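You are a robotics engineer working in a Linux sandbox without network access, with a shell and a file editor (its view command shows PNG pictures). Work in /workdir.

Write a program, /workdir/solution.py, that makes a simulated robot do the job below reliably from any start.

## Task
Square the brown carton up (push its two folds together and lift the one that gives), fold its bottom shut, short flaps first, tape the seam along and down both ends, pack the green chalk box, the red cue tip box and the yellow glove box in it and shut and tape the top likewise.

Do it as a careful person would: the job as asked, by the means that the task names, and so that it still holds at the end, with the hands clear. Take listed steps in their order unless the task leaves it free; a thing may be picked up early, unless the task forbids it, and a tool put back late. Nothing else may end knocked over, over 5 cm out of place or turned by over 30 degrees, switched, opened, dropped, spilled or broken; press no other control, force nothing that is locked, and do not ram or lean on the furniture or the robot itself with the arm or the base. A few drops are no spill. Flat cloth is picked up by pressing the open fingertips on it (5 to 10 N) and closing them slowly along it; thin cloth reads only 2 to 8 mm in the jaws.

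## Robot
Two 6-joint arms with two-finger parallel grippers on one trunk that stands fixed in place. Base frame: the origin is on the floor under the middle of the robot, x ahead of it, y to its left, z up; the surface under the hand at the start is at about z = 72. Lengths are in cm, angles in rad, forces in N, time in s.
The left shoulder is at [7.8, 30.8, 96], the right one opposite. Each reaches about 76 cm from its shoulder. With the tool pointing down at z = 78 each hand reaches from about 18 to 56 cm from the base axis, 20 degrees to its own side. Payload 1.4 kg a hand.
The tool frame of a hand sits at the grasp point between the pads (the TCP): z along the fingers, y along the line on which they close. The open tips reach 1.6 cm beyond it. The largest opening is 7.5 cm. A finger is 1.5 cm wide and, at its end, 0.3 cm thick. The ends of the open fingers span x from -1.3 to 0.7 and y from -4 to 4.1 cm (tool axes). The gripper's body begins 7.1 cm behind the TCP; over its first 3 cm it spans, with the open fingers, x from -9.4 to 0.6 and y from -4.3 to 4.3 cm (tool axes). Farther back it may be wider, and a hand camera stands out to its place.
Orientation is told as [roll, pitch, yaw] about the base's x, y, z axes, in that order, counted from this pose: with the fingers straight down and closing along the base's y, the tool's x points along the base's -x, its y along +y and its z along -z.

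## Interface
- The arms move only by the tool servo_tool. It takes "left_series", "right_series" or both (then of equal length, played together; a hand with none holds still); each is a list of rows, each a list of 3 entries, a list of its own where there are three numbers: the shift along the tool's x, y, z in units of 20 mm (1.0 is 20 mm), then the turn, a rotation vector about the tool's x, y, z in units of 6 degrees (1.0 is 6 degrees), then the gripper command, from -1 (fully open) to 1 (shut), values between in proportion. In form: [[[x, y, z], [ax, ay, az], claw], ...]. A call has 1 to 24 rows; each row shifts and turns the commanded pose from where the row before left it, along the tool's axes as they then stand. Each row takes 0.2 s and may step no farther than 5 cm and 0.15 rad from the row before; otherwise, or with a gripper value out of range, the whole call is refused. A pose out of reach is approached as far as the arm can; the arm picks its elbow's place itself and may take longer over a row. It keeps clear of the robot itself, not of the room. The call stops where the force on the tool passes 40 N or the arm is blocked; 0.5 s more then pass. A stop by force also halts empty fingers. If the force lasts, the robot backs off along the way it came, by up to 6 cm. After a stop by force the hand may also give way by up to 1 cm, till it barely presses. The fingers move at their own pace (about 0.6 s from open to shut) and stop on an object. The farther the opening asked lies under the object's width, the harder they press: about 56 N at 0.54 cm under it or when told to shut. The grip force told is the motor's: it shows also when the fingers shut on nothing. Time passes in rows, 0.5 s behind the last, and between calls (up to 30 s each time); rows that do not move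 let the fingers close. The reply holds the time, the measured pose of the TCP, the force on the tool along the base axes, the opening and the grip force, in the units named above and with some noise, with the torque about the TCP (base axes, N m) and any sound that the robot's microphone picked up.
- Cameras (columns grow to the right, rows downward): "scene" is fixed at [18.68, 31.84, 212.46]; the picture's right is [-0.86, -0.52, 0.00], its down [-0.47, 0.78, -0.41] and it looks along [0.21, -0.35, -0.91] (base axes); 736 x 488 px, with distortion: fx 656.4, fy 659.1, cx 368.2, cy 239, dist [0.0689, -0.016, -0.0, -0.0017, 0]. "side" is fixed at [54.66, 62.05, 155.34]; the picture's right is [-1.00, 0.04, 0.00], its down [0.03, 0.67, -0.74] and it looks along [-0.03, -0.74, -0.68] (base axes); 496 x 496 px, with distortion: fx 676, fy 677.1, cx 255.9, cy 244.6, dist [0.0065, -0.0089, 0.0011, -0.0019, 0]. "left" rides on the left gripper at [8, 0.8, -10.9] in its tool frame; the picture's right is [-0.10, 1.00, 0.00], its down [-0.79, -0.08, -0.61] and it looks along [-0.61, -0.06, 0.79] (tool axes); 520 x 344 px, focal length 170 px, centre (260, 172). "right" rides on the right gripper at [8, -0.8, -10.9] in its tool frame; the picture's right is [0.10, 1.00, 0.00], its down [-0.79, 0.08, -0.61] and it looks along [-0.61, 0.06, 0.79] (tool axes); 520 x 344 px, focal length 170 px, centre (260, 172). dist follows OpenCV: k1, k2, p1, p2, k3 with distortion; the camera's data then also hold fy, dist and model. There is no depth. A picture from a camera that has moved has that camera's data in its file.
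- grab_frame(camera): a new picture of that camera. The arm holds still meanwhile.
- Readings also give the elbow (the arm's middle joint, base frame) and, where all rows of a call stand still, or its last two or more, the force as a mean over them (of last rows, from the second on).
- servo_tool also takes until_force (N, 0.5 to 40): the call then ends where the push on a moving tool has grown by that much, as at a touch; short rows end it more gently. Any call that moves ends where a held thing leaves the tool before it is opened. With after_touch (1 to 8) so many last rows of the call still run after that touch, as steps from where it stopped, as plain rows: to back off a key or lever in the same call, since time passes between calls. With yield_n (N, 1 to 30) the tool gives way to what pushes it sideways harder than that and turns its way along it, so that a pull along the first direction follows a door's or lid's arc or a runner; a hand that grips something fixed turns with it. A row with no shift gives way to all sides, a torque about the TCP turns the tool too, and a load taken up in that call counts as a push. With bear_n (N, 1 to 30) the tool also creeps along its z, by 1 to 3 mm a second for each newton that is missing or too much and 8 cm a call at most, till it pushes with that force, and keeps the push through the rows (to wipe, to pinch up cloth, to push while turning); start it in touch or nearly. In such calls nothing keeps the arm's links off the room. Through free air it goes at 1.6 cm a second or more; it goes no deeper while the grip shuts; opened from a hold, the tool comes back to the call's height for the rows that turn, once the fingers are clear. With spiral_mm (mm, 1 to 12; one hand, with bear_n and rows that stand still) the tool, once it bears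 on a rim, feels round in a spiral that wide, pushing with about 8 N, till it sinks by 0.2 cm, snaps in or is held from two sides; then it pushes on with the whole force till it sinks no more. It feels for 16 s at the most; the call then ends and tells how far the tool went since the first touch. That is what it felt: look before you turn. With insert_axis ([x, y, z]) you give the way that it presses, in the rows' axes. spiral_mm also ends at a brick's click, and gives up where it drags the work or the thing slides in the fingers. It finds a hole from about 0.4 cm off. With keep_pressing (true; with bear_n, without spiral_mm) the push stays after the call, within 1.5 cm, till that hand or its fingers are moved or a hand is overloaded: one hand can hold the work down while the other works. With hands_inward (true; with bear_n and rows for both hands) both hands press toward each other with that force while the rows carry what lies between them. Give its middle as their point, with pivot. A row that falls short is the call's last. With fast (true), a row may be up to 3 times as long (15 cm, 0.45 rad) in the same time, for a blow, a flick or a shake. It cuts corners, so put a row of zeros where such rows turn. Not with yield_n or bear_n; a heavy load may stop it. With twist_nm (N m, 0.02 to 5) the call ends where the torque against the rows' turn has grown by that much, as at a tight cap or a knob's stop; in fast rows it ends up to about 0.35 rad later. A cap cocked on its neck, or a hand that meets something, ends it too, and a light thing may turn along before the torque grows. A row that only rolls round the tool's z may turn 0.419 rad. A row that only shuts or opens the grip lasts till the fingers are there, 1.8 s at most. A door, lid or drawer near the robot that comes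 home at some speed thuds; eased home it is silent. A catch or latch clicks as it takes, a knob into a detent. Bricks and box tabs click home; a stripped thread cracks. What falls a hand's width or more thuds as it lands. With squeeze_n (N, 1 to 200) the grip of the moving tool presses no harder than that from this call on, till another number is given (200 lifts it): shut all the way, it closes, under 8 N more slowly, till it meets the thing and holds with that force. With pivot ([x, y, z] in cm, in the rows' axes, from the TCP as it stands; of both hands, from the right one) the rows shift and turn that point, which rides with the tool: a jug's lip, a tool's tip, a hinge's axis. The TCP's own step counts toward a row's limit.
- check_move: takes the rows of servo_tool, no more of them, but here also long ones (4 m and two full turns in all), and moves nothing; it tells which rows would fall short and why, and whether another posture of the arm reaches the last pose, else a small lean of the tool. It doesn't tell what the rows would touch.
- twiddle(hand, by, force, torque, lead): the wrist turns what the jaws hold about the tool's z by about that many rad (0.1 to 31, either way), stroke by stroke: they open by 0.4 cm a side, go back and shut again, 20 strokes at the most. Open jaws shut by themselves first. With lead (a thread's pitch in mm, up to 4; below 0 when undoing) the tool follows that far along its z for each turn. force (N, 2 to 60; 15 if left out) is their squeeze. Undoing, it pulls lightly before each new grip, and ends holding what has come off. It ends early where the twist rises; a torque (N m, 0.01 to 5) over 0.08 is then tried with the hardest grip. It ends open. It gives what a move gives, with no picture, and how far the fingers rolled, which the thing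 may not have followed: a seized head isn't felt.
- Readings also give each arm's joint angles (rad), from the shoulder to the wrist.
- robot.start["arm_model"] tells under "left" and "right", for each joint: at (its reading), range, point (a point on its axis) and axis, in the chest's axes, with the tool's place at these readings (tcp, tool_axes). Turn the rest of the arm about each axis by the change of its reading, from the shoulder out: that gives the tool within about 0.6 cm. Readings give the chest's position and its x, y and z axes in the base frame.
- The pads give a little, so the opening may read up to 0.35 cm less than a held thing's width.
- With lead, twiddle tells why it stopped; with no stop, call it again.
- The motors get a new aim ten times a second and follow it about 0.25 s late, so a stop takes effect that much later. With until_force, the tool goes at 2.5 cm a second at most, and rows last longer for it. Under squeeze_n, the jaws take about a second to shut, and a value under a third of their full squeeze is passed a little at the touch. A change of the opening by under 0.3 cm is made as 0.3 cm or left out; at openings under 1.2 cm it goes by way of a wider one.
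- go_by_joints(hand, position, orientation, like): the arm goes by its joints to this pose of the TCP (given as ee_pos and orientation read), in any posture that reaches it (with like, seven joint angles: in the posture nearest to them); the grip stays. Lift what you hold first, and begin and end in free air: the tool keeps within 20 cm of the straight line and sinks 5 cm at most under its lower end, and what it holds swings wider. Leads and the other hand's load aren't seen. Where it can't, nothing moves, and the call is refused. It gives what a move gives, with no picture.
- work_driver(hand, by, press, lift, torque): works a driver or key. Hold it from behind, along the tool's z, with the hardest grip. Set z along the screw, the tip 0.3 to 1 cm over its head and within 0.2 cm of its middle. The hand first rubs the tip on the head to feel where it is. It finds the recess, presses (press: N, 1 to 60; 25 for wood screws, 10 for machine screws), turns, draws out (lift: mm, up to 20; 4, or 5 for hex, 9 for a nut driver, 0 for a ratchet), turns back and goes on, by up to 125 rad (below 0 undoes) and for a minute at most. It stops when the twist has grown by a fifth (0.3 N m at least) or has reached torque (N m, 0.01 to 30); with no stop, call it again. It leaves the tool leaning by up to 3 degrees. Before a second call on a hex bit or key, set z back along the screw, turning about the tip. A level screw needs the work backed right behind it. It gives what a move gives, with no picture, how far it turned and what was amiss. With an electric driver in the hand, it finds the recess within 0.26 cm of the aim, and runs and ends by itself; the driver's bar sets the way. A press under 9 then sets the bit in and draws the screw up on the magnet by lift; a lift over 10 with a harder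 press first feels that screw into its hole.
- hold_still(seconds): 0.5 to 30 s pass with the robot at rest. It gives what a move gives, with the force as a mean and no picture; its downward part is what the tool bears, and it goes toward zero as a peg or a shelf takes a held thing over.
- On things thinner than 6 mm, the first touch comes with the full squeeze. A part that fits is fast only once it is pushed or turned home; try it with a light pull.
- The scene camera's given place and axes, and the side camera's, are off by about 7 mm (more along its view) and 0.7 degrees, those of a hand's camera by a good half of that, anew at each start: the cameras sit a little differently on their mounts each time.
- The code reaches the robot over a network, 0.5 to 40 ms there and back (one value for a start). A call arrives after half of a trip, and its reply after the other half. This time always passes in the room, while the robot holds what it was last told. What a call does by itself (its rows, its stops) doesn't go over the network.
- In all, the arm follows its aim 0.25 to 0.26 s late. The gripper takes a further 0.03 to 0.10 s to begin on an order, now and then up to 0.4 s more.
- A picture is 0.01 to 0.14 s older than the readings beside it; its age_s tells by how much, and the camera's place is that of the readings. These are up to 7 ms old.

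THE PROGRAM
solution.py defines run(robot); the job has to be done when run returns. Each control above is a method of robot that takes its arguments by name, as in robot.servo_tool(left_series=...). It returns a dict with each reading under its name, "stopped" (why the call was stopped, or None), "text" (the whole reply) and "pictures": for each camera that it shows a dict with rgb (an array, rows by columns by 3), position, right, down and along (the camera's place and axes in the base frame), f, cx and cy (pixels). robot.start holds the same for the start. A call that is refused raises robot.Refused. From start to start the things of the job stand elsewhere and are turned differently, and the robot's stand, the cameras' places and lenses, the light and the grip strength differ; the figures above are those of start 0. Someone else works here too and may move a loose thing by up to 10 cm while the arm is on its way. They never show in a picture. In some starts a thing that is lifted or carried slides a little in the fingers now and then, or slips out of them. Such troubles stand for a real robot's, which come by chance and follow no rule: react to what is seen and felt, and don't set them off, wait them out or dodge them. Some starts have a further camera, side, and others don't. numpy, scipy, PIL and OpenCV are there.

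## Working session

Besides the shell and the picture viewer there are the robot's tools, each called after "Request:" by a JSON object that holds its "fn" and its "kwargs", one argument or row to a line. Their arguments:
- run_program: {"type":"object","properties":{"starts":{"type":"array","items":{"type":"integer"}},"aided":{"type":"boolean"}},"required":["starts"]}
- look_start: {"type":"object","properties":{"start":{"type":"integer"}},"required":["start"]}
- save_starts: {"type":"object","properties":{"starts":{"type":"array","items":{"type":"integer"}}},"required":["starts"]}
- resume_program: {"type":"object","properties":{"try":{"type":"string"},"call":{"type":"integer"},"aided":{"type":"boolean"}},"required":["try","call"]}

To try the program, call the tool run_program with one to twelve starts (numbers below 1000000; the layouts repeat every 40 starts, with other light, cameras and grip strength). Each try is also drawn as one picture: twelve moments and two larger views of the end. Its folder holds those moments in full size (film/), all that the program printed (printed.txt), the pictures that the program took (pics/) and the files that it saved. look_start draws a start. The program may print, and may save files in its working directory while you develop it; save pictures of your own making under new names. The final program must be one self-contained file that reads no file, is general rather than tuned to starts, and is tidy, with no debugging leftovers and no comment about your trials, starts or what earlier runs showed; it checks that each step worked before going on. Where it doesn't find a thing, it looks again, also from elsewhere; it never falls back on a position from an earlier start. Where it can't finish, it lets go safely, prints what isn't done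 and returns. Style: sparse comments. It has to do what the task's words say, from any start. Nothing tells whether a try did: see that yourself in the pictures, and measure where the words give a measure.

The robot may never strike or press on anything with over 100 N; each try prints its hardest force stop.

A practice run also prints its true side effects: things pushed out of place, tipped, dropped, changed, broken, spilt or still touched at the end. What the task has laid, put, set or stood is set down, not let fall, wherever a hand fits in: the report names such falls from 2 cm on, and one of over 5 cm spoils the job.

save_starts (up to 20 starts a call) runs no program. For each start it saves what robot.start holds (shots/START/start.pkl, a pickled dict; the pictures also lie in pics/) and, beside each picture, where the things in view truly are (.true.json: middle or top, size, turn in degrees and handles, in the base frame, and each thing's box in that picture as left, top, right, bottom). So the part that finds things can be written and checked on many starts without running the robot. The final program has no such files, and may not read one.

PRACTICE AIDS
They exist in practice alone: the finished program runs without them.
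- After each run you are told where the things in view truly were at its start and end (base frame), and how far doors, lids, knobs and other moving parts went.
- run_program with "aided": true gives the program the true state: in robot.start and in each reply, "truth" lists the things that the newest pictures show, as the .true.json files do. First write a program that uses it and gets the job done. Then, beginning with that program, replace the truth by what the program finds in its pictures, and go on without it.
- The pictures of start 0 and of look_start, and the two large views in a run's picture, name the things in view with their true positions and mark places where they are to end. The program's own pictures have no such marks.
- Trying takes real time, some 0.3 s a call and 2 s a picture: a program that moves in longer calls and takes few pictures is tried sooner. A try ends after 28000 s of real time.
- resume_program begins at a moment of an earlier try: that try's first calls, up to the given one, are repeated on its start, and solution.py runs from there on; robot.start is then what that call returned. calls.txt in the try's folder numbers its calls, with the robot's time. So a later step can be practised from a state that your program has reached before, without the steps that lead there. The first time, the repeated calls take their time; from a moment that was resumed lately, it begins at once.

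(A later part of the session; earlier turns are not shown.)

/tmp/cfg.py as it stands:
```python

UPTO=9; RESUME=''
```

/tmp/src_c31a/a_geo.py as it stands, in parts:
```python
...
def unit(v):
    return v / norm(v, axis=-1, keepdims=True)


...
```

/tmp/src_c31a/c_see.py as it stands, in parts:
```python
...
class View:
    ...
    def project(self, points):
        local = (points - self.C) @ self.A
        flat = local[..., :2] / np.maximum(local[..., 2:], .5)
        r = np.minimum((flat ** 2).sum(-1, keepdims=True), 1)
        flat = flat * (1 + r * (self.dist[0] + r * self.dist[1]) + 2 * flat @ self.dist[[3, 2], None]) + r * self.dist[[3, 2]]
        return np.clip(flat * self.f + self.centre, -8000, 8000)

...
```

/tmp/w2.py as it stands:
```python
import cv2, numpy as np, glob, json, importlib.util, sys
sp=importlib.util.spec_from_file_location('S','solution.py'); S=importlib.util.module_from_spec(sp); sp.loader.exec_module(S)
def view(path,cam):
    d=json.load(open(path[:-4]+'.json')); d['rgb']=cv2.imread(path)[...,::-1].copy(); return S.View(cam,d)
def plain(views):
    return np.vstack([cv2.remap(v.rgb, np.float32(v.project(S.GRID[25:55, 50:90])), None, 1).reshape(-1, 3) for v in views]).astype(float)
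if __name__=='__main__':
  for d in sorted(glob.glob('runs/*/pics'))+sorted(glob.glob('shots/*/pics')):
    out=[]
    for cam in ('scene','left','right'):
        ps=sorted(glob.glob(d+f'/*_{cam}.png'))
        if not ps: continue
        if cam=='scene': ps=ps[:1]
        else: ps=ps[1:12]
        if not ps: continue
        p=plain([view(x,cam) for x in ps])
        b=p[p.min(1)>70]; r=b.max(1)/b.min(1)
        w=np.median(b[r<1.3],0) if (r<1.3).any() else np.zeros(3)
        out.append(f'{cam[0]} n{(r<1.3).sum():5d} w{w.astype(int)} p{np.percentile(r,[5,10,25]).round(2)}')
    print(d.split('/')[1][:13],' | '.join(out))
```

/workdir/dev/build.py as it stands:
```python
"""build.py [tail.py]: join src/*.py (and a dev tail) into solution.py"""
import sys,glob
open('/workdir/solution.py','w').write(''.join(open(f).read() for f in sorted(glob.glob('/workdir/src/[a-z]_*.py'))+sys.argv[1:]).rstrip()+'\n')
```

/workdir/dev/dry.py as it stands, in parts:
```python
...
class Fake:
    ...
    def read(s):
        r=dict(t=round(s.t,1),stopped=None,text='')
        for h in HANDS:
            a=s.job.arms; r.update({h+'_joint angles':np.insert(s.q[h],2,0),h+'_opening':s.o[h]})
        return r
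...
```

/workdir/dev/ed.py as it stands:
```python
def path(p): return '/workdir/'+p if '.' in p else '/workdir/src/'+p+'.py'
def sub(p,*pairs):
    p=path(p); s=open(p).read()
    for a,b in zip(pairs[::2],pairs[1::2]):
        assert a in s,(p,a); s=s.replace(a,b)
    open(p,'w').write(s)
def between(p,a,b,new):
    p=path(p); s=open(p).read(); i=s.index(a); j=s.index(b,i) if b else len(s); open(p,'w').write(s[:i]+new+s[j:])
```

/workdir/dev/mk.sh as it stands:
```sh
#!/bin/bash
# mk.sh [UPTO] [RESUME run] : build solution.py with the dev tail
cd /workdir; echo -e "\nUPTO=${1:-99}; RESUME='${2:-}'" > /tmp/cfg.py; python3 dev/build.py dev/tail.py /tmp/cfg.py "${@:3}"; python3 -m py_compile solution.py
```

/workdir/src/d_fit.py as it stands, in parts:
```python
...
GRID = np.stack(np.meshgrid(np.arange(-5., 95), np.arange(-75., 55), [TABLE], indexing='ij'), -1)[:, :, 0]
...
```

```bash
cd /workdir; cp -r src /tmp/src_c31a; cat > /tmp/e1.py <<'E'
from ed import sub
sub('g_bench', """            plain = np.vstack([cv2.remap(view.rgb, np.float32(view.project(GRID[25:55, 50:90])), None, 1).reshape(-1, 3)
                               for view in views if view.camera == camera]).astype(float)
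            self.white[camera] = np.median(plain[(plain.min(1) > 70) & (plain.max(1) < 1.3 * plain.min(1))], 0)
""", """            self.white[camera] = table_colour([view for view in views if view.camera == camera])
""")
sub('d_fit', """

class Sight:
""", '''

def table_colour(views):
    """How a camera shows the grey table: its middle's least tinted bright pixels."""
    pixels = 1. + np.vstack([cv2.remap(view.rgb, np.float32(view.project(GRID[25:55, 50:90])), None, 1).reshape(-1, 3)
                             for view in views])
    pixels = pixels[pixels.min(1) > .48 * np.percentile(pixels.min(1), 97)]
    tint = pixels.max(1) / pixels.min(1)
    return np.median(pixels[tint < 1.19 * np.percentile(tint, 3)], 0) - 1


class Sight:
''')
sub('h_job', """        except Trouble as trouble:
            print(f'Stopped while""", """        except Exception as trouble:
            print(f'Stopped while""")
E
dev/py /tmp/e1.py; python3 dev/build.py; cat > /tmp/w3.py <<'E'
exec(open('/tmp/w2.py').read().split("if __name__")[0])
worst=[]
for d in sorted(glob.glob('runs/*/pics'))+sorted(glob.glob('shots/*/pics')):
    for cam in ('scene','left','right'):
        ps=sorted(glob.glob(d+f'/*_{cam}.png'))
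        ps=ps[:1] if cam=='scene' else ps[1:12]
        if not ps: continue
        vs=[view(x,cam) for x in ps]
        p=plain(vs); b=p[p.min(1)>70]; r=b.max(1)/b.min(1)
        new=S.table_colour(vs)
        if not (r<1.3).any(): print(d,cam,'new',new); continue
        w=np.median(b[r<1.3],0)
        worst.append((float(np.degrees(np.arccos(min(1,S.unit(w)@S.unit(new))))),float(abs(new-w).max()),d,cam))
print(len(worst)); print(*sorted(worst)[-4:],sep='\n'); print(*sorted(worst,key=lambda x:x[1])[-4:],sep='\n')
E
python3 /tmp/w3.py
```

```text
runs/138_start381/pics scene new [169. 137. 120.]
102
(0.4931573387157301, 9.0, 'shots/23/pics', 'scene')
(0.5187281946862181, 3.0, 'runs/138_start378/pics', 'scene')
(0.5566792172246555, 6.0, 'shots/22/pics', 'scene')
(0.9950340044878035, 32.5, 'shots/27/pics', 'scene')
(0.5566792172246555, 6.0, 'shots/22/pics', 'scene')
(0.05686544194517538, 6.5, 'runs/138_start386/pics', 'scene')
(0.4931573387157301, 9.0, 'shots/23/pics', 'scene')
(0.9950340044878035, 32.5, 'shots/27/pics', 'scene')
```

```bash
cd /workdir; cat > /tmp/w4.py <<'E'
exec(open('/tmp/w2.py').read().split("if __name__")[0])
data=[]
for d in sorted(glob.glob('runs/*/pics'))+sorted(glob.glob('shots/*/pics')):
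    for cam in ('scene','left','right'):
        ps=sorted(glob.glob(d+f'/*_{cam}.png'))
        ps=ps[:1] if cam=='scene' else ps[1:12]
        if ps: data.append((d,cam,plain([view(x,cam) for x in ps])))
for a in (.48,.55,.6):
  for k in (1.15,1.19,1.22):
    res=[]
    for d,cam,p in data:
        b=p[p.min(1)>70]; r=b.max(1)/b.min(1)
        q=p+1; q=q[q.min(1)>a*np.percentile(q.min(1),97)]; t=q.max(1)/q.min(1); new=np.median(q[t<k*np.percentile(t,3)],0)-1
        if not (r<1.3).any(): odd=new; continue
        w=np.median(b[r<1.3],0)
        res.append((np.degrees(np.arccos(min(1,S.unit(w)@S.unit(new)))),abs(new-w).max()))
    res=np.array(res); print(a,k,odd,np.percentile(res[:,0],[50,95,100]).round(2),np.percentile(res[:,1],[50,95,100]).round(1))
E
python3 /tmp/w4.py
```

```text
0.48 1.15 [169. 137. 120.] [0.1  0.27 1.01] [ 1.   5.5 32.5]
0.48 1.19 [169. 137. 120.] [0.1  0.29 1.  ] [ 1.   5.  32.5]
0.48 1.22 [169. 137. 120.] [0.1  0.32 0.98] [ 1.   5.9 32.5]
0.55 1.15 [171. 139. 121.] [0.16 0.3  1.  ] [ 1.   8.  34.5]
0.55 1.19 [171. 139. 121.] [0.16 0.29 1.  ] [ 1.   8.  34.5]
0.55 1.22 [171. 139. 121.] [0.13 0.31 1.  ] [ 1.   8.  34.5]
0.6 1.15 [175. 142. 124.] [0.18 0.45 1.08] [ 1.  10.9 46.5]
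0.6 1.19 [175. 142. 124.] [0.17 0.45 1.08] [ 1.  10.9 46.5]
0.6 1.22 [175. 142. 124.] [0.18 0.45 1.08] [ 1.  10.9 46.5]
```

```bash
cd /workdir; cp solution.py solution_c31_plain.bak; dev/mk.sh; tail -3 solution.py
```

```text
    L.step+=1; L.mark(); L.say('END'); print('END t%.0f'%L.t)

UPTO=99; RESUME=''
```

Request:
{"fn": "run_program", "kwargs": {
  "starts": [381,374]
}}

```text
start 381: the program ran to its end; ended at 1376 s after 752 calls; force stops 9, the hardest at 66 N; side effects: none; picture: runs/139_start381/film.png
truly, at the start (base frame, cm): brown carton middle [50.2, -11.1, 72.2], turned -124.0 degrees; green chalk box middle [56.6, 16.3, 73.4], turned 26.0 degrees; brown carton inside top [46.5, -8.6, 79.8], turned -124.0 degrees; red cue tip box middle [61.1, 6.6, 73.5], turned 34.0 degrees; yellow glove box middle [72.7, -0.4, 73.7], turned 77.0 degrees; brown carton back bottom flap middle [34.4, -18.5, 73.1], turned to 0.0 degrees (shut 90.0, open 0.0); brown carton right bottom flap middle [32.7, -21.6, 72.4], turned to -0.0 degrees (shut 90.0, open 0.0); brown carton left bottom flap middle [45.1, -3.4, 72.8], turned to 0.0 degrees (shut 90.0, open 0.0); brown carton back wall middle [41.7, -23.5, 73.1], turned to 178.0 degrees (shut 90.0, open 0.0); brown carton front bottom flap middle [42.8, -6.1, 72.2], turned to 0.0 degrees (shut 90.0, open 0.0); brown carton left wall middle [52.1, -8.2, 72.8], turned to 2.0 degrees (shut 90.0, open 0.0); red tape gun middle [17.9, -35.7, 74.9], turned -41.0 degrees; brown carton back top flap middle [49.1, -28.5, 73.1], turned to 0.0 degrees (shut 90.0, open 0.0); brown carton front top flap middle [57.5, -16.1, 72.2], turned to 0.0 degrees (shut 90.0, open 0.0); brown carton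 left top flap middle [59.2, -13.0, 72.8], turned to 0.0 degrees (shut 90.0, open 0.0)
truly, at the end (base frame, cm): brown carton middle [46.9, -1.5, 77.2], turned -45.0 degrees; green chalk box middle [45.8, -6.0, 74.0], turned -37.0 degrees; brown carton inside top [41.4, -6.9, 72.8], turned -45.0 degrees; red cue tip box middle [42.5, -11.4, 74.2], turned -43.0 degrees; yellow glove box middle [41.6, -6.6, 77.1], turned -132.0 degrees; brown carton left top flap middle [36.5, -1.7, 81.8], turned to 92.0 degrees (shut 90.0, open 0.0); brown carton back top flap middle [39.0, -10.0, 82.3], turned to 90.3 degrees (shut 90.0, open 0.0); red tape gun middle [17.6, -35.5, 74.9], turned -44.0 degrees; brown carton right top flap middle [46.7, -12.4, 81.9], turned to 90.1 degrees (shut 90.0, open 0.0); brown carton back wall middle [36.3, -12.7, 77.2], turned to 92.1 degrees (shut 90.0, open 0.0); brown carton left wall middle [33.7, 0.9, 77.2], turned to 87.9 degrees (shut 90.0, open 0.0); brown carton front top flap middle [44.1, -4.2, 82.3], turned to 90.3 degrees (shut 90.0, open 0.0); brown carton right wall middle [49.5, -15.0, 77.2], turned to 87.9 degrees (shut 90.0, open 0.0); brown carton left bottom flap middle [36.5, -1.7, 72.6], turned to 90.6 degrees (shut 90.0, open 0.0); brown carton back bottom flap middle [39.0, -10.0, 72.2], turned to 90.0 degrees (shut 90.0, open 0.0); brown carton front bottom flap middle [44.1, -4.2, 72.2], turned to 90.0 degrees (shut 90.0, open 0.0)
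truly, parts that move: brown carton back bottom flap turns from 90 (shut) to 0 (open) degrees: 0 at the start, -1.2 to 90.4 on the way, 90 at the end; brown carton right bottom flap turns from 90 (shut) to 0 (open) degrees: -0 at the start, -1.7 to 155.9 on the way, 89.7 at the end; brown carton left bottom flap turns from 90 (shut) to 0 (open) degrees: 0 at the start, -0.1 to 156.4 on the way, 90.6 at the end; brown carton back wall turns from 90 (shut) to 0 (open) degrees: 178 at the start, 45 to 178 on the way, 92.1 at the end; brown carton front bottom flap turns from 90 (shut) to 0 (open) degrees: 0 at the start, -1.2 to 90.4 on the way, 90 at the end; brown carton left wall turns from 90 (shut) to 0 (open) degrees: 2 at the start, 2 to 135 on the way, 87.9 at the end; brown carton back top flap turns from 90 (shut) to 0 (open) degrees: 0 at the start, -1.4 to 90.3 on the way, 90.3 at the end; brown carton front top flap turns from 90 (shut) to 0 (open) degrees: 0 at the start, -0.6 to 90.3 on the way, 90.3 at the end
Trouble: stopped in row 21 (left hand): the force on the tool passed its limit at 62 N (the readings are from after the stop); the commanded pose is now the measured one
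END t1376

start 374: the program ran to its end; ended at 1818 s after 962 calls; force stops 0; side effects: none; picture: runs/139_start374/film.png
truly, at the start (base frame, cm): brown carton middle [37.5, -13.4, 72.2], turned -143.0 degrees; green chalk box middle [41.9, 12.6, 73.4], turned 80.0 degrees; brown carton inside top [34.8, -9.8, 79.8], turned -143.0 degrees; red cue tip box middle [59.5, -14.0, 73.5], turned -167.0 degrees; yellow glove box middle [53.7, 6.5, 73.7], turned 69.0 degrees; brown carton back wall middle [25.6, -22.4, 73.1], turned to 178.0 degrees (shut 90.0, open 0.0); brown carton back top flap middle [31.0, -29.5, 73.1], turned to 0.0 degrees (shut 90.0, open 0.0); brown carton front top flap middle [42.9, -20.4, 72.2], turned to 0.0 degrees (shut 90.0, open 0.0); brown carton left wall middle [40.3, -11.2, 72.8], turned to 2.0 degrees (shut 90.0, open 0.0); brown carton left top flap middle [45.5, -18.0, 72.8], turned to 0.0 degrees (shut 90.0, open 0.0); brown carton back bottom flap middle [20.2, -15.4, 73.1], turned to 0.0 degrees (shut 90.0, open 0.0); carton leaflet middle [43.7, -42.6, 85.3], turned -143.0 degrees; brown carton front bottom flap middle [32.2, -6.3, 72.2], turned to 0.0 degrees (shut 90.0, open 0.0); brown carton left bottom flap middle [35.2, -4.5, 72.8], turned to 0.0 degrees (shut 90.0, open 0.0); red tape gun middle [5.7, -36.5, 74.9], turned -60.0 degrees
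truly, at the end (base frame, cm): brown carton middle [36.6, -11.6, 77.2], turned 138.0 degrees; green chalk box middle [45.8, -4.7, 74.1], turned 145.0 degrees; brown carton inside top [41.7, -5.8, 72.8], turned 138.0 degrees; red cue tip box middle [42.5, -10.2, 74.2], turned 142.0 degrees; yellow glove box middle [41.7, -4.8, 77.1], turned -137.0 degrees; carton leaflet middle [43.9, -43.1, 85.3], turned -142.0 degrees; brown carton right top flap middle [36.1, -0.6, 81.9], turned to 90.9 degrees (shut 90.0, open 0.0); brown carton front top flap middle [39.1, -8.7, 82.3], turned to 90.3 degrees (shut 90.0, open 0.0); brown carton back top flap middle [43.8, -2.6, 82.3], turned to 90.3 degrees (shut 90.0, open 0.0); brown carton right wall middle [33.1, 1.8, 77.2], turned to 87.8 degrees (shut 90.0, open 0.0); brown carton left top flap middle [46.9, -10.6, 81.9], turned to 90.0 degrees (shut 90.0, open 0.0); brown carton back wall middle [46.4, 0.3, 77.2], turned to 92.2 degrees (shut 90.0, open 0.0); brown carton left wall middle [49.9, -13.0, 77.2], turned to 87.8 degrees (shut 90.0, open 0.0); red tape gun middle [5.7, -37.5, 74.9], turned -59.0 degrees; brown carton front bottom flap middle [39.1, -8.7, 72.2], turned to 90.0 degrees (shut 90.0, open 0.0); brown carton back bottom flap middle [43.8, -2.6, 72.2], turned to 90.0 degrees (shut 90.0, open 0.0)
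truly, parts that move: brown carton back wall turns from 90 (shut) to 0 (open) degrees: 178 at the start, 45 to 178 on the way, 92.2 at the end; brown carton back top flap turns from 90 (shut) to 0 (open) degrees: 0 at the start, 0 to 90.3 on the way, 90.3 at the end; brown carton front top flap turns from 90 (shut) to 0 (open) degrees: 0 at the start, -1.9 to 90.3 on the way, 90.3 at the end; brown carton left wall turns from 90 (shut) to 0 (open) degrees: 2 at the start, 2 to 135 on the way, 87.8 at the end; brown carton left top flap turns from 90 (shut) to 0 (open) degrees: 0 at the start, -0.1 to 144.1 on the way, 90 at the end; brown carton back bottom flap turns from 90 (shut) to 0 (open) degrees: 0 at the start, -1.1 to 90.4 on the way, 90 at the end; brown carton front bottom flap turns from 90 (shut) to 0 (open) degrees: 0 at the start, -0.3 to 90.4 on the way, 90 at the end; brown carton left bottom flap turns from 90 (shut) to 0 (open) degrees: 0 at the start, -2.6 to 157 on the way, 89.7 at the end
END t1818
```

```bash
cd /workdir; grep -n -i "stop\|STEP\|Trouble" runs/139_start381/trace.txt | cut -c1-220 | head -50
```

```text
1:   0     0 STEP 0 finding the things
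8:  54    89 STEP 1 squaring the carton up
19:  94   200 STEP 2 standing it up
27: 112   241 STEP 3 folding its bottom shut
31: 140   288      ! [('stopped', 'stopped in row 2 (left hand): the held thing left the tool; the commanded pose is now the measured one')]
44: 199   399 STEP 4 taping its bottom
72: 273   543 STEP 5 turning it over
91: 312   614 STEP 6 packing the green box
101: 335   657 STEP 7 packing the red box
118: 379   724 STEP 8 packing the yellow box
143: 461   882      ! [('stopped', 'stopped in row 21 (left hand): the force on the tool passed its limit at 62 N (the readings are from after the stop); the commanded pose is now the measured one')]
144: 461   882  TROUBLE stopped in row 21 (left hand): the force on the tool passed its limit at 62 N (the readings are from after the stop); the commanded pose is now the measured one @ play:463 < play:2778 < move:490 <
145: 464   887      ! [('stopped', 'stopped in row 4 (left hand): the arm was blocked (hand on something outside); the commanded pose is now the measured one')]
146: 465   888      ! [('stopped', 'stopped in row 3 (left hand): the force on the tool passed its limit at 56 N (the readings are from after the stop); the commanded pose is now the measured one')]
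147: 468   891      ! [('stopped', 'stopped in row 4 (left hand): the force on the tool passed its limit at 48 N (the readings are from after the stop); the commanded pose is now the measured one')]
148: 470   894      ! [('stopped', 'stopped in row 3 (left hand): the force on the tool passed its limit at 55 N (the readings are from after the stop); the commanded pose is now the measured one')]
150: 478   902      ! [('stopped', 'stopped in row 4 (left hand): the force on the tool passed its limit at 49 N (the readings are from after the stop); the commanded pose is now the measured one')]
151: 480   904      ! [('stopped', 'stopped in row 3 (left hand): the force on the tool passed its limit at 57 N (the readings are from after the stop); the commanded pose is now the measured one')]
153: 488   914      ! [('stopped', 'stopped in row 5 (left hand): the force on the tool passed its limit at 40 N (the readings are from after the stop); the commanded pose is now the measured one')]
154: 490   916      ! [('stopped', 'stopped in row 3 (left hand): the force on the tool passed its limit at 55 N (the readings are from after the stop); the commanded pose is now the measured one')]
156: 498   931      ! [('stopped', 'stopped in row 7 (left hand): the force on the tool passed its limit at 66 N (the readings are from after the stop); the commanded pose is now the measured one')]
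178: 565  1036 STEP 9 folding its top shut
201: 671  1221 STEP 10 taping its top
226: 731  1340 STEP 11 putting the tape gun back
233: 750  1369 STEP 12 drawing the hands back
```

```bash
cd /workdir; grep -n -i "STEP\|Trouble\|no room" runs/139_start374/trace.txt | cut -c1-200 | head -50; cat runs/139_start374/printed.txt | head
```

```text
1:   0     0 STEP 0 finding the things
11:  71   156 STEP 1 squaring the carton up
45: 184   390 STEP 2 standing it up
53: 202   427 STEP 3 folding its bottom shut
72: 290   577 STEP 4 taping its bottom
129: 446   902 STEP 5 turning it over
147: 484   972 STEP 6 packing the green box
157: 511  1023 STEP 7 packing the red box
181: 586  1154 STEP 8 packing the yellow box
225: 720  1399 STEP 9 folding its top shut
246: 818  1570 STEP 10 taping its top
287: 924  1752 STEP 11 putting the tape gun back
300: 960  1810 STEP 12 drawing the hands back
END t1818
```

```bash
cd /workdir; sed -n 118,178p runs/139_start381/trace.txt | cut -c1-330
```

```text
 379   724 STEP 8 packing the yellow box
 384   733   see yellow box off0.3 [72.8 0.1 78.2]  f0.84/2.5 f0.71/2.4 cpu0.5
 384   733  plan shifting right room2.9 cpu0.3
 388   742   see carton None [45.7 -5.7 145.2 1.2 0.0 0.0 -0.0 -0.0]  f0.27/2.0 cpu0.5
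 394   755   see carton off0.4 [45.4 -5.5 145.4 2.0 0.0 0.0 -0.0 -0.0]  f0.70/3.0 f0.70/3.0 cpu1.3
 394   755  plan shifting right room3.0 cpu0.3
 395   761  ACT shifting
 401   774  done shifting
 406   780   see carton off1.1 [37.1 -14.0 144.6 0.3 0.0 0.0 -0.0 -0.0]  f0.70/3.0 f0.70/3.0 cpu2.2
 412   794   see yellow box off0.3 [72.8 -0.1 77.1]  f0.79/2.6 f0.70/2.6 cpu0.5
 412   794  plan sliding left room2.0 cpu0.0
 416   801   see yellow box off0.3 [72.6 -0.2 77.4]  f0.78/1.4 cpu0.3
 416   801  ACT sliding
 421   812  done sliding
 426   816   see yellow box off15.2 [70.1 -0.7 77.8]  f-1.00/1.1 f0.53/1.4 cpu1.4
 431   822   see yellow box off0.2 [70.1 -0.7 76.8]  f0.77/2.7 f0.69/2.7 cpu0.5
 431   822  plan shifting right room3.0 cpu0.3
 437   839   see carton off0.3 [37.2 -13.8 144.1 1.6 0.0 0.0 -0.0 -0.0]  f0.61/2.3 cpu0.4
 437   839  ACT shifting
 443   851  done shifting
 448   856   see carton off2.0 [32.1 -6.0 140.9 1.6 0.0 0.0 0.0 -0.0]  f0.68/3.0 f0.68/3.0 cpu1.2
 454   867   see yellow box off0.2 [70.1 -0.9 76.7]  f0.81/2.8 f0.71/2.9 cpu0.5
 454   867  plan sliding left room2.7 cpu0.0
 458   875   see yellow box off0.2 [70.0 -0.9 77.5]  f0.73/1.6 cpu0.3
 458   875  ACT sliding
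 461   882      ! [('stopped', 'stopped in row 21 (left hand): the force on the tool passed its limit at 62 N (the readings are from after the stop); the commanded pose is now the measured one')]
 461   882  TROUBLE stopped in row 21 (left hand): the force on the tool passed its limit at 62 N (the readings are from after the stop); the commanded pose is now the measured one @ play:463 < play:2778 < move:490 < act:1815 < act:2807 < perform:2237 < perform:2809 < step:2246 < slide:2445 < act:2683
 464   887      ! [('stopped', 'stopped in row 4 (left hand): the arm was blocked (hand on something outside); the commanded pose is now the measured one')]
 465   888      ! [('stopped', 'stopped in row 3 (left hand): the force on the tool passed its limit at 56 N (the readings are from after the stop); the commanded pose is now the measured one')]
 468   891      ! [('stopped', 'stopped in row 4 (left hand): the force on the tool passed its limit at 48 N (the readings are from after the stop); the commanded pose is now the measured one')]
 470   894      ! [('stopped', 'stopped in row 3 (left hand): the force on the tool passed its limit at 55 N (the readings are from after the stop); the commanded pose is now the measured one')]
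 476   899   see carton None [32.1 -6.0 140.9 1.6 0.0 0.0 0.0 -0.0]  f0.49/1.9 f0.49/1.9 cpu1.0
 478   902      ! [('stopped', 'stopped in row 4 (left hand): the force on the tool passed its limit at 49 N (the readings are from after the stop); the commanded pose is now the measured one')]
 480   904      ! [('stopped', 'stopped in row 3 (left hand): the force on the tool passed its limit at 57 N (the readings are from after the stop); the commanded pose is now the measured one')]
 486   910   see carton None [32.1 -6.0 140.9 1.6 0.0 0.0 0.0 -0.0]  f0.49/3.9 f0.49/3.9 cpu1.8
 488   914      ! [('stopped', 'stopped in row 5 (left hand): the force on the tool passed its limit at 40 N (the readings are from after the stop); the commanded pose is now the measured one')]
 490   916      ! [('stopped', 'stopped in row 3 (left hand): the force on the tool passed its limit at 55 N (the readings are from after the stop); the commanded pose is now the measured one')]
 496   926   see carton None [32.1 -6.0 140.9 1.6 0.0 0.0 0.0 -0.0]  f0.51/5.8 f0.51/5.8 cpu2.6
 498   931      ! [('stopped', 'stopped in row 7 (left hand): the force on the tool passed its limit at 66 N (the readings are from after the stop); the commanded pose is now the measured one')]
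 506   940   see yellow box off4.0 [66.2 0.2 78.0]  f0.58/2.2 f0.85/2.1 cpu1.4
 506   940  plan sliding right room2.7 cpu0.0
 512   948   see yellow box off0.2 [66.3 0.1 79.2]  f0.84/2.1 cpu0.3
 512   948  ACT sliding
 516   956  done sliding
 521   959   see yellow box off2.5 [63.3 0.6 82.6]  f0.86/3.1 f0.95/3.1 cpu0.5
 526   962   see yellow box off0.3 [63.2 0.4 83.1]  f0.94/2.9 f0.83/2.9 cpu0.5
 526   962  plan sliding left room2.6 cpu0.0
 531   975   see yellow box off0.3 [63.0 0.4 82.5]  f0.96/1.7 cpu0.3
 531   975  ACT sliding
 536   986  done sliding
 541   992   see yellow box off0.6 [48.3 10.0 82.3]  f0.94/2.2 f0.81/2.3 cpu0.5
 546   995   see yellow box off0.2 [48.4 9.9 81.3]  f0.95/2.1 f0.82/2.3 cpu0.5
 546   995  plan picking left room0.3 cpu0.0
 551  1006   see yellow box off0.3 [48.1 10.1 81.7]  f0.99/1.0 cpu0.3
 551  1006  ACT picking
 554  1013  done picking
 554  1013  plan lowering left room1.5 cpu0.0
 559  1024   see carton off0.6 [32.4 -5.9 139.8 4.2 0.0 0.0 0.0 -0.0]  f0.68/1.0 cpu0.5
 559  1024  ACT lowering
 565  1036  done lowering
 565  1036 STEP 9 folding its top shut
```

```bash
cd /workdir; sed -n 1,300p src/b_arm.py
```

```text
# ---------------------------------------------------------------- motion

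Way = namedtuple('Way', 'p R opening force at', defaults=(None,) * 5)
Load = namedtuple('Load', 'weight centre balls thing origin', defaults=(None, None))
EMPTY = Load(0, 0 * Z, NOTHING)
MOST_LEAD = .49


class Arms:
    """Moves the hands in true coordinates, allowing for joint offsets, friction, loads and pushes."""

    def __init__(self, robot):
        self.robot, self.read, self.heard = robot, dict(robot.start), ''
        self.load = {h: EMPTY for h in HANDS}
        self.opening = {h: self.read[h + '_opening'] for h in HANDS}
        self.sent, self.aim, self.drag, self.wrench, self.unsure = {}, {}, {}, {}, {}
        for h in HANDS:
            self.reset(h)

    def angles(self, h):
        return np.delete(self.read[h + '_joint angles'], 2) + OFFSET[h]

    def reset(self, h):
        self.sent[h], self.aim[h] = self.angles(h) - OFFSET[h], self.angles(h)
        self.drag[h], self.wrench[h], self.unsure[h] = np.zeros(6), np.zeros(6), True

    def correct(self, h, offset, shift):
        self.aim[h] = self.aim[h] + offset
        OFFSET[h], SHIFT[h] = OFFSET[h] + offset, SHIFT[h] + shift

    def pose(self, h):
        return chain(h, self.angles(h))[:2]

    def goal(self, h):
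        return chain(h, self.aim[h])[:2]

    def hull(self, h):
        return hull(chain(h, self.angles(h)), self.width(h), self.load[h].balls)

    def width(self, h):
        return self.read[h + '_opening']

    def give(self, h, direction):
        """How far (cm) a newton bends the arm in a direction."""
        c = chain(h, self.aim[h])
        return (chain(h, self.aim[h] + spring(h, c, direction)).P - c.P) @ direction

    def carrying(self, *hands):
        return any(self.load[h].weight for h in hands)

    def note(self, reply):
        self.read.update({k: v for k, v in reply.items() if k != 'pictures'})
        self.heard += reply.get('heard') or ''

    def wait(self, seconds):
        self.note(self.robot.hold_still(seconds=seconds))

    def lead(self, h, Q, opening, wrenches):
        """The joint commands under which the arm comes to the true angles Q and exerts the wrenches."""
        c, load, drags = chain(h, Q), self.load[h], []
        for step in np.diff(np.vstack([self.aim[h], Q]), axis=0):
            drags.append(np.clip((drags[-1] if drags else self.drag[h]) + step / (.3 * DEG), -1, 1))
        weight = load.weight * Z
        free = Q + lag(c, np.array(drags), load.weight)
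        free += spring(h, c, weight + 0 * c.P, np.cross(c.R @ load.centre / 100, weight))
        push = spring(h, c, wrenches[:, :3], wrenches[:, 3:])
        push /= np.maximum(norm(push, axis=1, keepdims=True) / MOST_LEAD, 1)
        tries = limited(h, free + np.linspace(1, 0, 11)[:, None, None] * push, .01)
        allowed = guard(h, tries, opening) > 0
        allowed[-1] = True
        return tries[allowed.argmax(0), np.arange(len(Q))] - OFFSET[h], drags[-1]

    def play(self, tracks, leeway=3, **options):
        """Run tracks of (true joint angles, opening, wrench), one a hand; rows may fall a little short."""
        tracks = {h: [np.array(column) for column in zip(*track)] for h, track in tracks.items()}
        led, needs = {}, []
        for h, (Q, openings, wrenches) in tracks.items():
            commands, self.drag[h] = self.lead(h, Q, openings.max(), wrenches)
            led[h] = np.vstack([self.sent[h], commands])
            c = chain(h, led[h])
            needs += [norm(np.diff(c.P, axis=0), axis=1) / 4.5,
                      norm(rotvec(np.swapaxes(c.R[:-1], 1, 2) @ c.R[1:]), axis=1) / .135]
        parts = np.maximum(np.ceil(np.max(needs, 0)), 1).astype(int)
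        steps = [(i, (k + 1) / n) for i, n in enumerate(parts) for k in range(n)]
        for first in range(0, len(steps), 24):
            batch, rows, sent = steps[first:first + 24], {}, {}
            for h, (_, openings, _) in tracks.items():
                sent[h] = np.array([self.sent[h]] + [led[h][i] * (1 - u) + led[h][i + 1] * u for i, u in batch])
                c = chain(h, sent[h])
                back = np.swapaxes(c.R[:-1], 1, 2)
                shifts = (back @ np.diff(c.P, axis=0)[..., None])[..., 0] / 2
                turns = rotvec(back @ c.R[1:]) / (6 * DEG)
                rows[h + '_series'] = [[s.tolist(), t.tolist(), float(np.clip(1 - openings[i] / 3.75, -1, 1))]
                                       for s, t, (i, _) in zip(shifts, turns, batch)]
            try:
                reply = self.robot.servo_tool(**rows, **options)
            except self.robot.Refused as refusal:
                raise Trouble(str(refusal))
            self.note(reply)
            why = reply['stopped'] or next((f'{key}: {reply[key]}' for key in reply if 'out of reach' in key), '')
            row = re.search(r'row (\d+)', why)
            done = min(int(row[1]), len(batch)) if row else len(batch)
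            end = batch[done - 1][0]
            for h, (Q, openings, wrenches) in tracks.items():
                self.sent[h], self.aim[h] = sent[h][done], Q[end]
                self.opening[h], self.wrench[h] = openings[end], wrenches[end]
                if reply['stopped'] and f'({OTHER[h]} hand)' not in why:
                    self.reset(h)
                elif why:
                    self.sent[h], self.unsure[h] = sent[h][done - 1:done + 1].mean(0), True
            short = re.search(r'short by ([\d.]+) cm', why)
            lacking = float(short[1]) + .2 if short else 1 if 'left the tool' in why and not self.carrying(*tracks) else np.inf
            if lacking < min(leeway, 1.5):
                rest = {h: list(zip(*track))[min(end + bool(short), len(track[0]) - 1):] for h, track in tracks.items()}
                return self.play(rest, leeway - lacking, **options) if end + bool(short) < len(parts) else None
            if why:
                raise Trouble(why)

    def move(self, step=2.5, swing=.09, rows=1, squeeze=None, **hands):
        """Lead hands in straight lines through ways; what a way leaves out stays as it is."""
        hands = {h: [ways] if isinstance(ways, Way) else ways for h, ways in hands.items()}
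        now = {h: (*self.goal(h), self.opening[h], self.wrench[h]) for h in hands}
        tracks = {h: [] for h in hands}
        for i in range(max(map(len, hands.values()))):
            then, count = {}, rows
            for h, ways in hands.items():
                way = ways[i] if i < len(ways) else Way()
                p, R, opening = (old if new is None else new for old, new in zip(now[h], way[:3]))
                wrench = now[h][3]
                if way.force is not None:
                    wrench = np.r_[way.force, np.cross(0 * Z if way.at is None else way.at - p, way.force) / 100]
                then[h] = p, R, opening, wrench
                count = max(count, norm(p - now[h][0]) / step, norm(rotvec(now[h][1].T @ R)) / swing,
                            norm((wrench - now[h][3])[:3]) / 1.5, norm((wrench - now[h][3])[3:]) / .3)
            count = int(np.ceil(count - 1e-6))
            u = np.arange(1, count + 1)[:, None] / count
            for h in hands:
                (p0, R0, _, w0), (p1, R1, opening, w1) = now[h], then[h]
                Q = joints(h, p0 + (p1 - p0) * u, R0 @ Rotation.from_rotvec(rotvec(R0.T @ R1) * u).as_matrix())[0]
                if norm(chain(h, Q[-1]).P - p1) > 3 or slack(h, Q).min() < -.15:
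                    raise Trouble(f'the {h} hand cannot reach')
                tracks[h] += [(limited(h, q), opening, w0 + (w1 - w0) * k) for q, k in zip(Q, u)]
            now = then
        self.play(tracks, **({} if squeeze is None else {'squeeze_n': squeeze}))

    def grip(self, h, opening, squeeze=200):
        self.move(rows=4 if opening else 7, squeeze=squeeze, **{h: Way(opening=opening)})

    def withdraw(self, h):
        """Draw a hand back or up, whichever there is room for."""
        p, R = self.goal(h)
        shifts = np.array([2 * Z - 5 * R[:, 2], -5 * R[:, 2], 5 * Z, 4 * Z + 3 * X, 4 * Z - 3 * X, 3 * Z, Z - 2 * R[:, 2]])
        Q, margin = joints(h, p + shifts, np.broadcast_to(R, (len(shifts), 3, 3)))
        body = hull(chain(h, Q), self.width(h), self.load[h].balls)
        spare = np.min([10 * margin, guard(h, Q, self.width(h)), apart(body, self.hull(OTHER[h])) - .5], 0)
        if spare.max() > 0:
            self.move(step=1.5, **{h: Way(p + shifts[(spare > 0).argmax()], force=0 * Z)})

    def let_go(self):
        """Ease off, open hands that carry nothing, and draw back."""
        with suppress(Trouble):
            self.move(rows=4, **{h: Way(*self.pose(h), force=0 * Z) for h in HANDS})
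        for h in HANDS:
            if not self.carrying(h) and self.width(h) < 7:
                with suppress(Trouble):
                    self.grip(h, min(self.width(h) + 3.5, 7.5))
            with suppress(Trouble):
                self.withdraw(h)

    def settle(self, h):
        """Name the commanded pose anew: it is lost at a stop, and drifts when rows fall short by too little to be told."""
        if self.unsure[h]:
            self.reset(h)
        c = chain(h, self.sent[h])
        try:
            self.note(self.robot.go_by_joints(
                hand=h, position=(c.P - SHIFT[h]).tolist(), like=np.insert(self.sent[h], 2, 0).tolist(),
                orientation=Rotation.from_matrix(c.R * [-1, 1, -1]).as_euler('xyz').tolist()))
            self.unsure[h] = False
        except self.robot.Refused:
            pass

    def glide(self, **routes):
        """Follow routes of joint angles through free air; hands given together arrive together."""
        fine, count = {}, 1
        for h, route in routes.items():
            if self.unsure[h]:
                self.settle(h)
            points = np.vstack([self.aim[h]] + list(route))
            Q = np.vstack([np.linspace(a, b, 20) for a, b in zip(points, points[1:])])
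            c = chain(h, Q)
            pace = np.max([norm(np.diff(c.P, axis=0), axis=1) / 3.6, abs(np.diff(Q, axis=0)).max(1) / .11,
                           norm(rotvec(np.swapaxes(c.R[:-1], 1, 2) @ c.R[1:]), axis=1) / .11], 0)
            fine[h] = Q, np.r_[0, np.cumsum(pace + 1e-9)] * (1.25 if self.load[h].weight else 1)
            count = max(count, int(np.ceil(fine[h][1][-1])))
        u = np.r_[np.arange(1, count) / count, 1 - .35 / count, 1]
        self.play({h: [(q, self.opening[h], np.zeros(6)) for q in np.transpose([np.interp(u * t[-1], t, j) for j in Q.T])]
                   for h, (Q, t) in fine.items()})
        for h in routes:
            if norm(self.pose(h)[0] - self.goal(h)[0]) > .75:
                self.settle(h)

    def route(self, h, goal, blocks, other, opening, seed):
        """Joint angles that lead to the goal, and by how much they lack the room that is wanted."""
        rng, start, held, weights = np.random.default_rng(seed), self.aim[h], self.load[h].balls, vec(1.5, 1.5, 1.2, .8, .8, .4)
        blocks = list(blocks) + [TOP]

        def clear(Q):
            c = chain(h, Q)
            body = np.concatenate([skin(c, opening, held), links(c)], -2)
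            return np.stack([room(body, blocks), np.minimum(guard(h, Q, opening), room(body, [PLATE])) + 1,
                             apart(hull(c, opening, held), other) - 1.2], -1)

        ends = clear(np.array([start, goal])) - .3

        def lack(Q):
            eased = [e + 5 * norm((Q - q) * weights, axis=-1)[..., None] for e, q in zip(ends, (start, goal))]
            return np.maximum(np.minimum(3, np.minimum(*eased)) - clear(Q), 0).max(-1)

        plain, drawn = [start, goal], []
        for q, far in ((start, goal), (goal, start)):
            c = chain(h, q)
            shifts = np.vstack([vec([8, 0], [16, 0], [24, 0], [2, -6], [6, -11]) @ [Z, c.R[:, 2]],
                                rng.uniform(.2, 1, (120, 1))
                                * (5 * rng.normal(size=(120, 3)) + rng.uniform([0, -12], [20, 0], (120, 2)) @ [Z, c.R[:, 2]])])
            near = joints(h, c.P + shifts, np.broadcast_to(c.R, (125, 3, 3)))[0]
            plain.append(limited(h, near[:5], .02))
            drawn.append(near[5:] + (far - q) * rng.uniform(0, .6, (120, 6)) * (rng.random((120, 1)) < .5))
        between = start + (goal - start) * rng.random((160, 6)) + rng.normal(size=(160, 6)) * [.25, .2, .3, .3, .25, .2]
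        drawn = limited(h, np.vstack(drawn + [between - rng.random((160, 1)) * [0, .5, .2, 0, 0, 0]]), .08)
        nodes = np.vstack(plain + [drawn[np.argsort(lack(drawn) + .01 * rng.random(len(drawn)))[:40 + 35 * seed]]])
        length = norm((nodes[:, None] - nodes) * weights, axis=-1)
        lacks, checked, best = 0 * length, set(), (np.inf, None, None)
        for attempt in range(120):
            if attempt == 1:
                u = np.linspace(0, 1, 12)[1:, None, None, None] ** 2
                lacks[:2] = np.maximum(lacks[:2], lack(nodes[:2, None] * (1 - u) + nodes * u).max(0))
                lacks[:, :2] = lacks[:2].T
            if attempt == 12:
                i, j = np.triu_indices(len(nodes))
                lacks[i, j] = lacks[j, i] = np.maximum(lacks[i, j], lack((nodes[i] + nodes[j]) / 2))
            before, path = dijkstra(length + .1 + 4 * lacks, indices=1, return_predecessors=True)[1], [0]
            while path[-1] != 1:
                path.append(before[path[-1]])
            edges = list(zip(path, path[1:]))
            fresh = set(edges) - checked
            for i, j in fresh:
                lacks[i, j] = lacks[j, i] = lack(np.linspace(nodes[i], nodes[j], int(length[i, j] * 16) + 3)).max()
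            checked |= fresh
            total = sum(length[e] + .1 + 4 * lacks[e] for e in edges)
            if total < best[0]:
                best = total, nodes[path[1:]], max(lacks[e] for e in edges)
            if not fresh or total < length[0, 1] + .2:
                break
        return best[1:]

    def travel(self, h, goal, blocks, opening=None):
        """Go through free air to a way, or to joint angles."""
        if isinstance(goal, Way):
            opening, (goal, margin) = goal.opening, joints(h, goal.p, goal.R)
            if margin < -.03:
                raise Trouble(f'the {h} hand cannot reach')
        opening = self.opening[h] if opening is None else opening
        for seed in range(3):
            route, lack = self.route(h, limited(h, goal), blocks, self.hull(OTHER[h]), max(opening, self.width(h)), seed)
            if lack < 1.6 + .4 * seed:
                self.opening[h] = opening
                try:
                    return self.glide(**{h: route})
                except Trouble as trouble:
                    if 'out of reach' not in str(trouble):
                        raise
        raise NoWay(f'the {h} hand finds no free way')
```

```bash
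cd /workdir; sed -n 1,135p src/h_job.py; grep -n "def slide" -B2 -A32 src/h_job.py
```

```text
# ---------------------------------------------------------------- the job

def cheapest(poses, cost, check, tries=25, enough=.9):
    """The cheapest pose for which check gives room enough; each that fails makes those like it dearer."""
    scaled, dear, best = poses * np.resize([1, 1, .2], poses.shape[1]), cost.copy(), (-np.inf, None)
    for k in range(tries):
        i = dear.argmin()
        if dear[i] > 1e5:
            break
        spare = check(poses[i])
        best = max(best, (5 * min(spare, enough) - cost[i] / 10, poses[i]), key=lambda entry: entry[0])
        if spare >= enough:
            break
        dear += min(2 + 3 * (enough - spare), 10) * np.exp(-((scaled - scaled[i]) ** 2).sum(1) / max(18, k))
        dear[i] = np.inf
    if best[1] is None:
        raise Trouble('there is no room on the table')
    return best[1]


def least(plans, enough=0):
    """The least room in a row of plans; those after one that has too little are not made."""
    spare = 3
    for plan in plans:
        spare = min(spare, plan().room)
        if spare < enough:
            break
    return spare


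def reach(poses):
    return np.min([norm(poses[..., :2] - BASE[h][:2], axis=-1) for h in HANDS], 0)


def unless(allowed):
    return np.where(allowed, 0, 1e6)


class Job:
    def __init__(self, robot):
        self.arms = Arms(robot)
        self.bench = Bench(self.arms)
        self.work, self.home, self.troubles = None, None, 0

    # ------------------------------------------------------------ doing a step

    def get_ready(self, plan, thing):
        arms, bench, hands = self.arms, self.bench, list(plan.ready)
        hulls = {h: hull(chain(h, joints(h, way.p, way.R)[0]), way.opening or 0, arms.load[h].balls)
                 for h, way in plan.ready.items()}
        hands.sort(key=lambda h: -apart(hulls[h], arms.hull(OTHER[h])))
        first, sweep = hands[0], np.vstack([plan.sweep, hulls[hands[0]]])
        if apart(sweep, arms.hull(OTHER[first])) < 4.5:
            bench.watch(OTHER[first], thing, sweep)
        bench.go(first, plan.ready[first])
        if hands[1:] and bench.go(hands[1], plan.ready[hands[1]]):
            arms.travel(first, plan.ready[first], bench.blocks())

    def perform(self, thing, planner):
        """Plan a step, go to its start, make sure that the thing still lies there, and act."""
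        off = np.inf
        for _ in range(4):
            plan = planner()
            if plan.room < -1.2:
                raise Trouble('the arms have no room for it')
            self.get_ready(plan, thing)
            if off > 2:
                off = self.bench.glance(thing)
                if off is None:
                    before = thing.but([])
                    self.bench.look(thing)
                    off = max(before.gap(thing.x), 1)
                if off > .6:
                    continue
            try:
                return plan.act(self.arms)
            except Trouble:
                for h, way in plan.ready.items():
                    SHUNNED[h].append(way.R)
                raise
        raise Trouble(f'the {thing.name} does not stay in place')

    def step(self, thing, planner, doubt=1.5):
        """Do a step on a thing and look at what has come of it."""
        expected = self.perform(thing, planner)
        if expected is not None:
            thing.x = expected.x
        self.bench.look(thing, doubt)

    def recover(self, thing):
        """Let go, put back what is still held, and look for what has slipped out."""
        arms, bench, things = self.arms, self.bench, [thing]
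        arms.wait(1)
        for h, load in arms.load.items():
            if load.thing and arms.width(h) < .8:
                load.thing.x, arms.load[h] = load.thing.carried(load.origin, *arms.pose(h)), EMPTY
                things += [load.thing] * (load.thing is not thing)
        arms.let_go()
        for h in filter(arms.carrying, HANDS):
            bench.set_down(h)
        for thing in things:
            with suppress(Trouble):
                bench.look(thing, 3)

    def until(self, done, act, thing, tries=3):
        """Act till it is done, recovering from trouble."""
        why = 'it does not get there'
        for _ in range(tries):
            if done():
                return
            try:
                act()
            except Trouble as trouble:
                why, self.troubles = str(trouble), self.troubles + 1
                print('Trouble:', why)
                self.recover(thing())
        if not done():
            raise Trouble(why)

    def tip(self, planner):
        """Tip the carton by a quarter turn, and see how far it has gone over."""
        bench, carton = self.bench, self.bench.carton
        try:
            tipped = self.perform(carton, lambda: planner(carton, bench.blocks(carton)))
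        except Trouble:
            self.arms.let_go()
            turns = (0, 60, -60) if isinstance(carton, Lying) else (0,)
            bench.identify(*bench.seek(carton, *(carton.tipped().but(carton.x[2] + a, 2) for a in turns)))
            raise
        bench.identify(tipped, carton)

    def standing_up(self, carton, blocks):
        return standing_up(carton, self.work, blocks, self.bench.safe)
153-        return [box for box in self.loose_boxes() if distance(zone, box.blocks()).min() < margin]
154-
155:    def slides(self, box, blocks):
156-        """Places to which a box can slide without meeting anything."""
157-        poses = self.grid(np.arange(4, 48, 2), np.arange(4, 70, 2), [box.x[2]])
158-        poses = poses[(box.gap(poses) > 1.5) & (box.gap(poses) < 36) & (self.bench.inside(box.outline(poses)).min((1, 2)) > 1)]
159-        return poses[box.meeting(box.toward(poses, 10), blocks[1:], .4) < .15]
160-
161-    def lifts(self, box, blocks):
162-        """Free places to which a box could be lifted."""
163-        poses = self.grid(np.arange(4, 38, 2.5), np.arange(4, 100, 2.5), box.x[2] + vec(1, 45, 90, -45))
164-        poses = poses[(reach(poses) < 54) & (reach(box.x) < 60) & (self.bench.inside(box.outline(poses)).min((1, 2)) > .5)]
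165-        return poses[distance(box.outline(poses), blocks[1:]).min(1) > 1]
166-
167-    def parking(self, box, zone, blocks):
168-        """A place for a box that is clear of the zone and within reach, or None."""
169-        def clear(points):
170-            return distance((points - (poses * [1, 1, 0] + TABLE * Z)[:, None]) @ spin(2, poses[:, 2] * DEG), box.parts()).min(1)
171-
172-        def check(x):
173-            return (sliding if x[2] == box.x[2] else lifting)(box, x, blocks).room
174-
175-        poses = np.vstack([self.slides(box, blocks), self.lifts(box, blocks)])
176-        poses = poses[(clear(zone) > 1.6) & (reach(poses) < 70)]
177-        if len(poses):
178-            cost = (norm(poses[:, :2] - box.x[:2], axis=1) / 3 + 6 * (poses[:, 2] != box.x[2])
179-                    + np.maximum(reach(poses) - 48, 0) / 3
180-                    + np.maximum(30 - poses[:, 0], 0) + np.maximum(24 - norm(poses[:, :2] - self.home.x[:2] - [8, 0], axis=1), 0)
181-                    + np.maximum(3 - clear(zone), 0) + 4 * np.maximum(3 - clear(Standing(np.zeros(8)).outline(self.work)), 0))
182-            goal = cheapest(poses, cost, check, 10)
183-            return goal if check(goal) > 0 else None
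184-
185-    def clearing(self, zone):
186-        """The moves that take the boxes out of the zone, or None."""
187-        for order in itertools.permutations(self.blocking(zone)):
--
282-    # ------------------------------------------------------------ the steps
283-
284:    def slide(self, box, goal):
285-        before, goal = box.but([]), box.x + (goal - box.x) * min(1, 18 / norm(goal[:2] - box.x[:2]))
286-        self.step(box, lambda: sliding(box, goal, self.bench.blocks(box)), 2)
287-        if norm(box.at - before.at) < norm(goal[:2] - before.x[:2]) / 3:
288-            box.pressure = 10
289-
290-    def topple(self, box):
291-        """Lay a box that has rolled onto its edge flat again."""
292-        blocks = self.bench.blocks(box)
293-        goals = [box.x + way * box.axes[:, 1] for way in (5, -5)]
294-        self.slide(box, min(goals, key=lambda x: box.meeting([x], blocks[1:]) + reach(x) / 20
295-                            + 5 * (self.bench.inside(box.outline(x)).min() < 2) - min(sliding(box, x, blocks).room, 0)))
296-
297-    def clear(self, zone):
298-        """Take the boxes out of the zone, as far as there are places for them."""
299-        moves = []
300-
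301-        def done():
302-            moves[:] = self.clearing(zone) or []
303-            return not moves
304-
305-        def act():
306-            box, goal = moves[0]
307-            if goal[2] == box.x[2]:
308-                return self.slide(box, goal)
309-            self.bench.set_down(*self.perform(box, lambda: lifting(box, goal, self.bench.blocks(box))))
310-            self.bench.look(box)
311-
312-        self.until(done, act, lambda: moves[0][0], 6)
313-
314-    def square(self):
315-        bench, carton, tried = self.bench, self.bench.carton, []
316-
```

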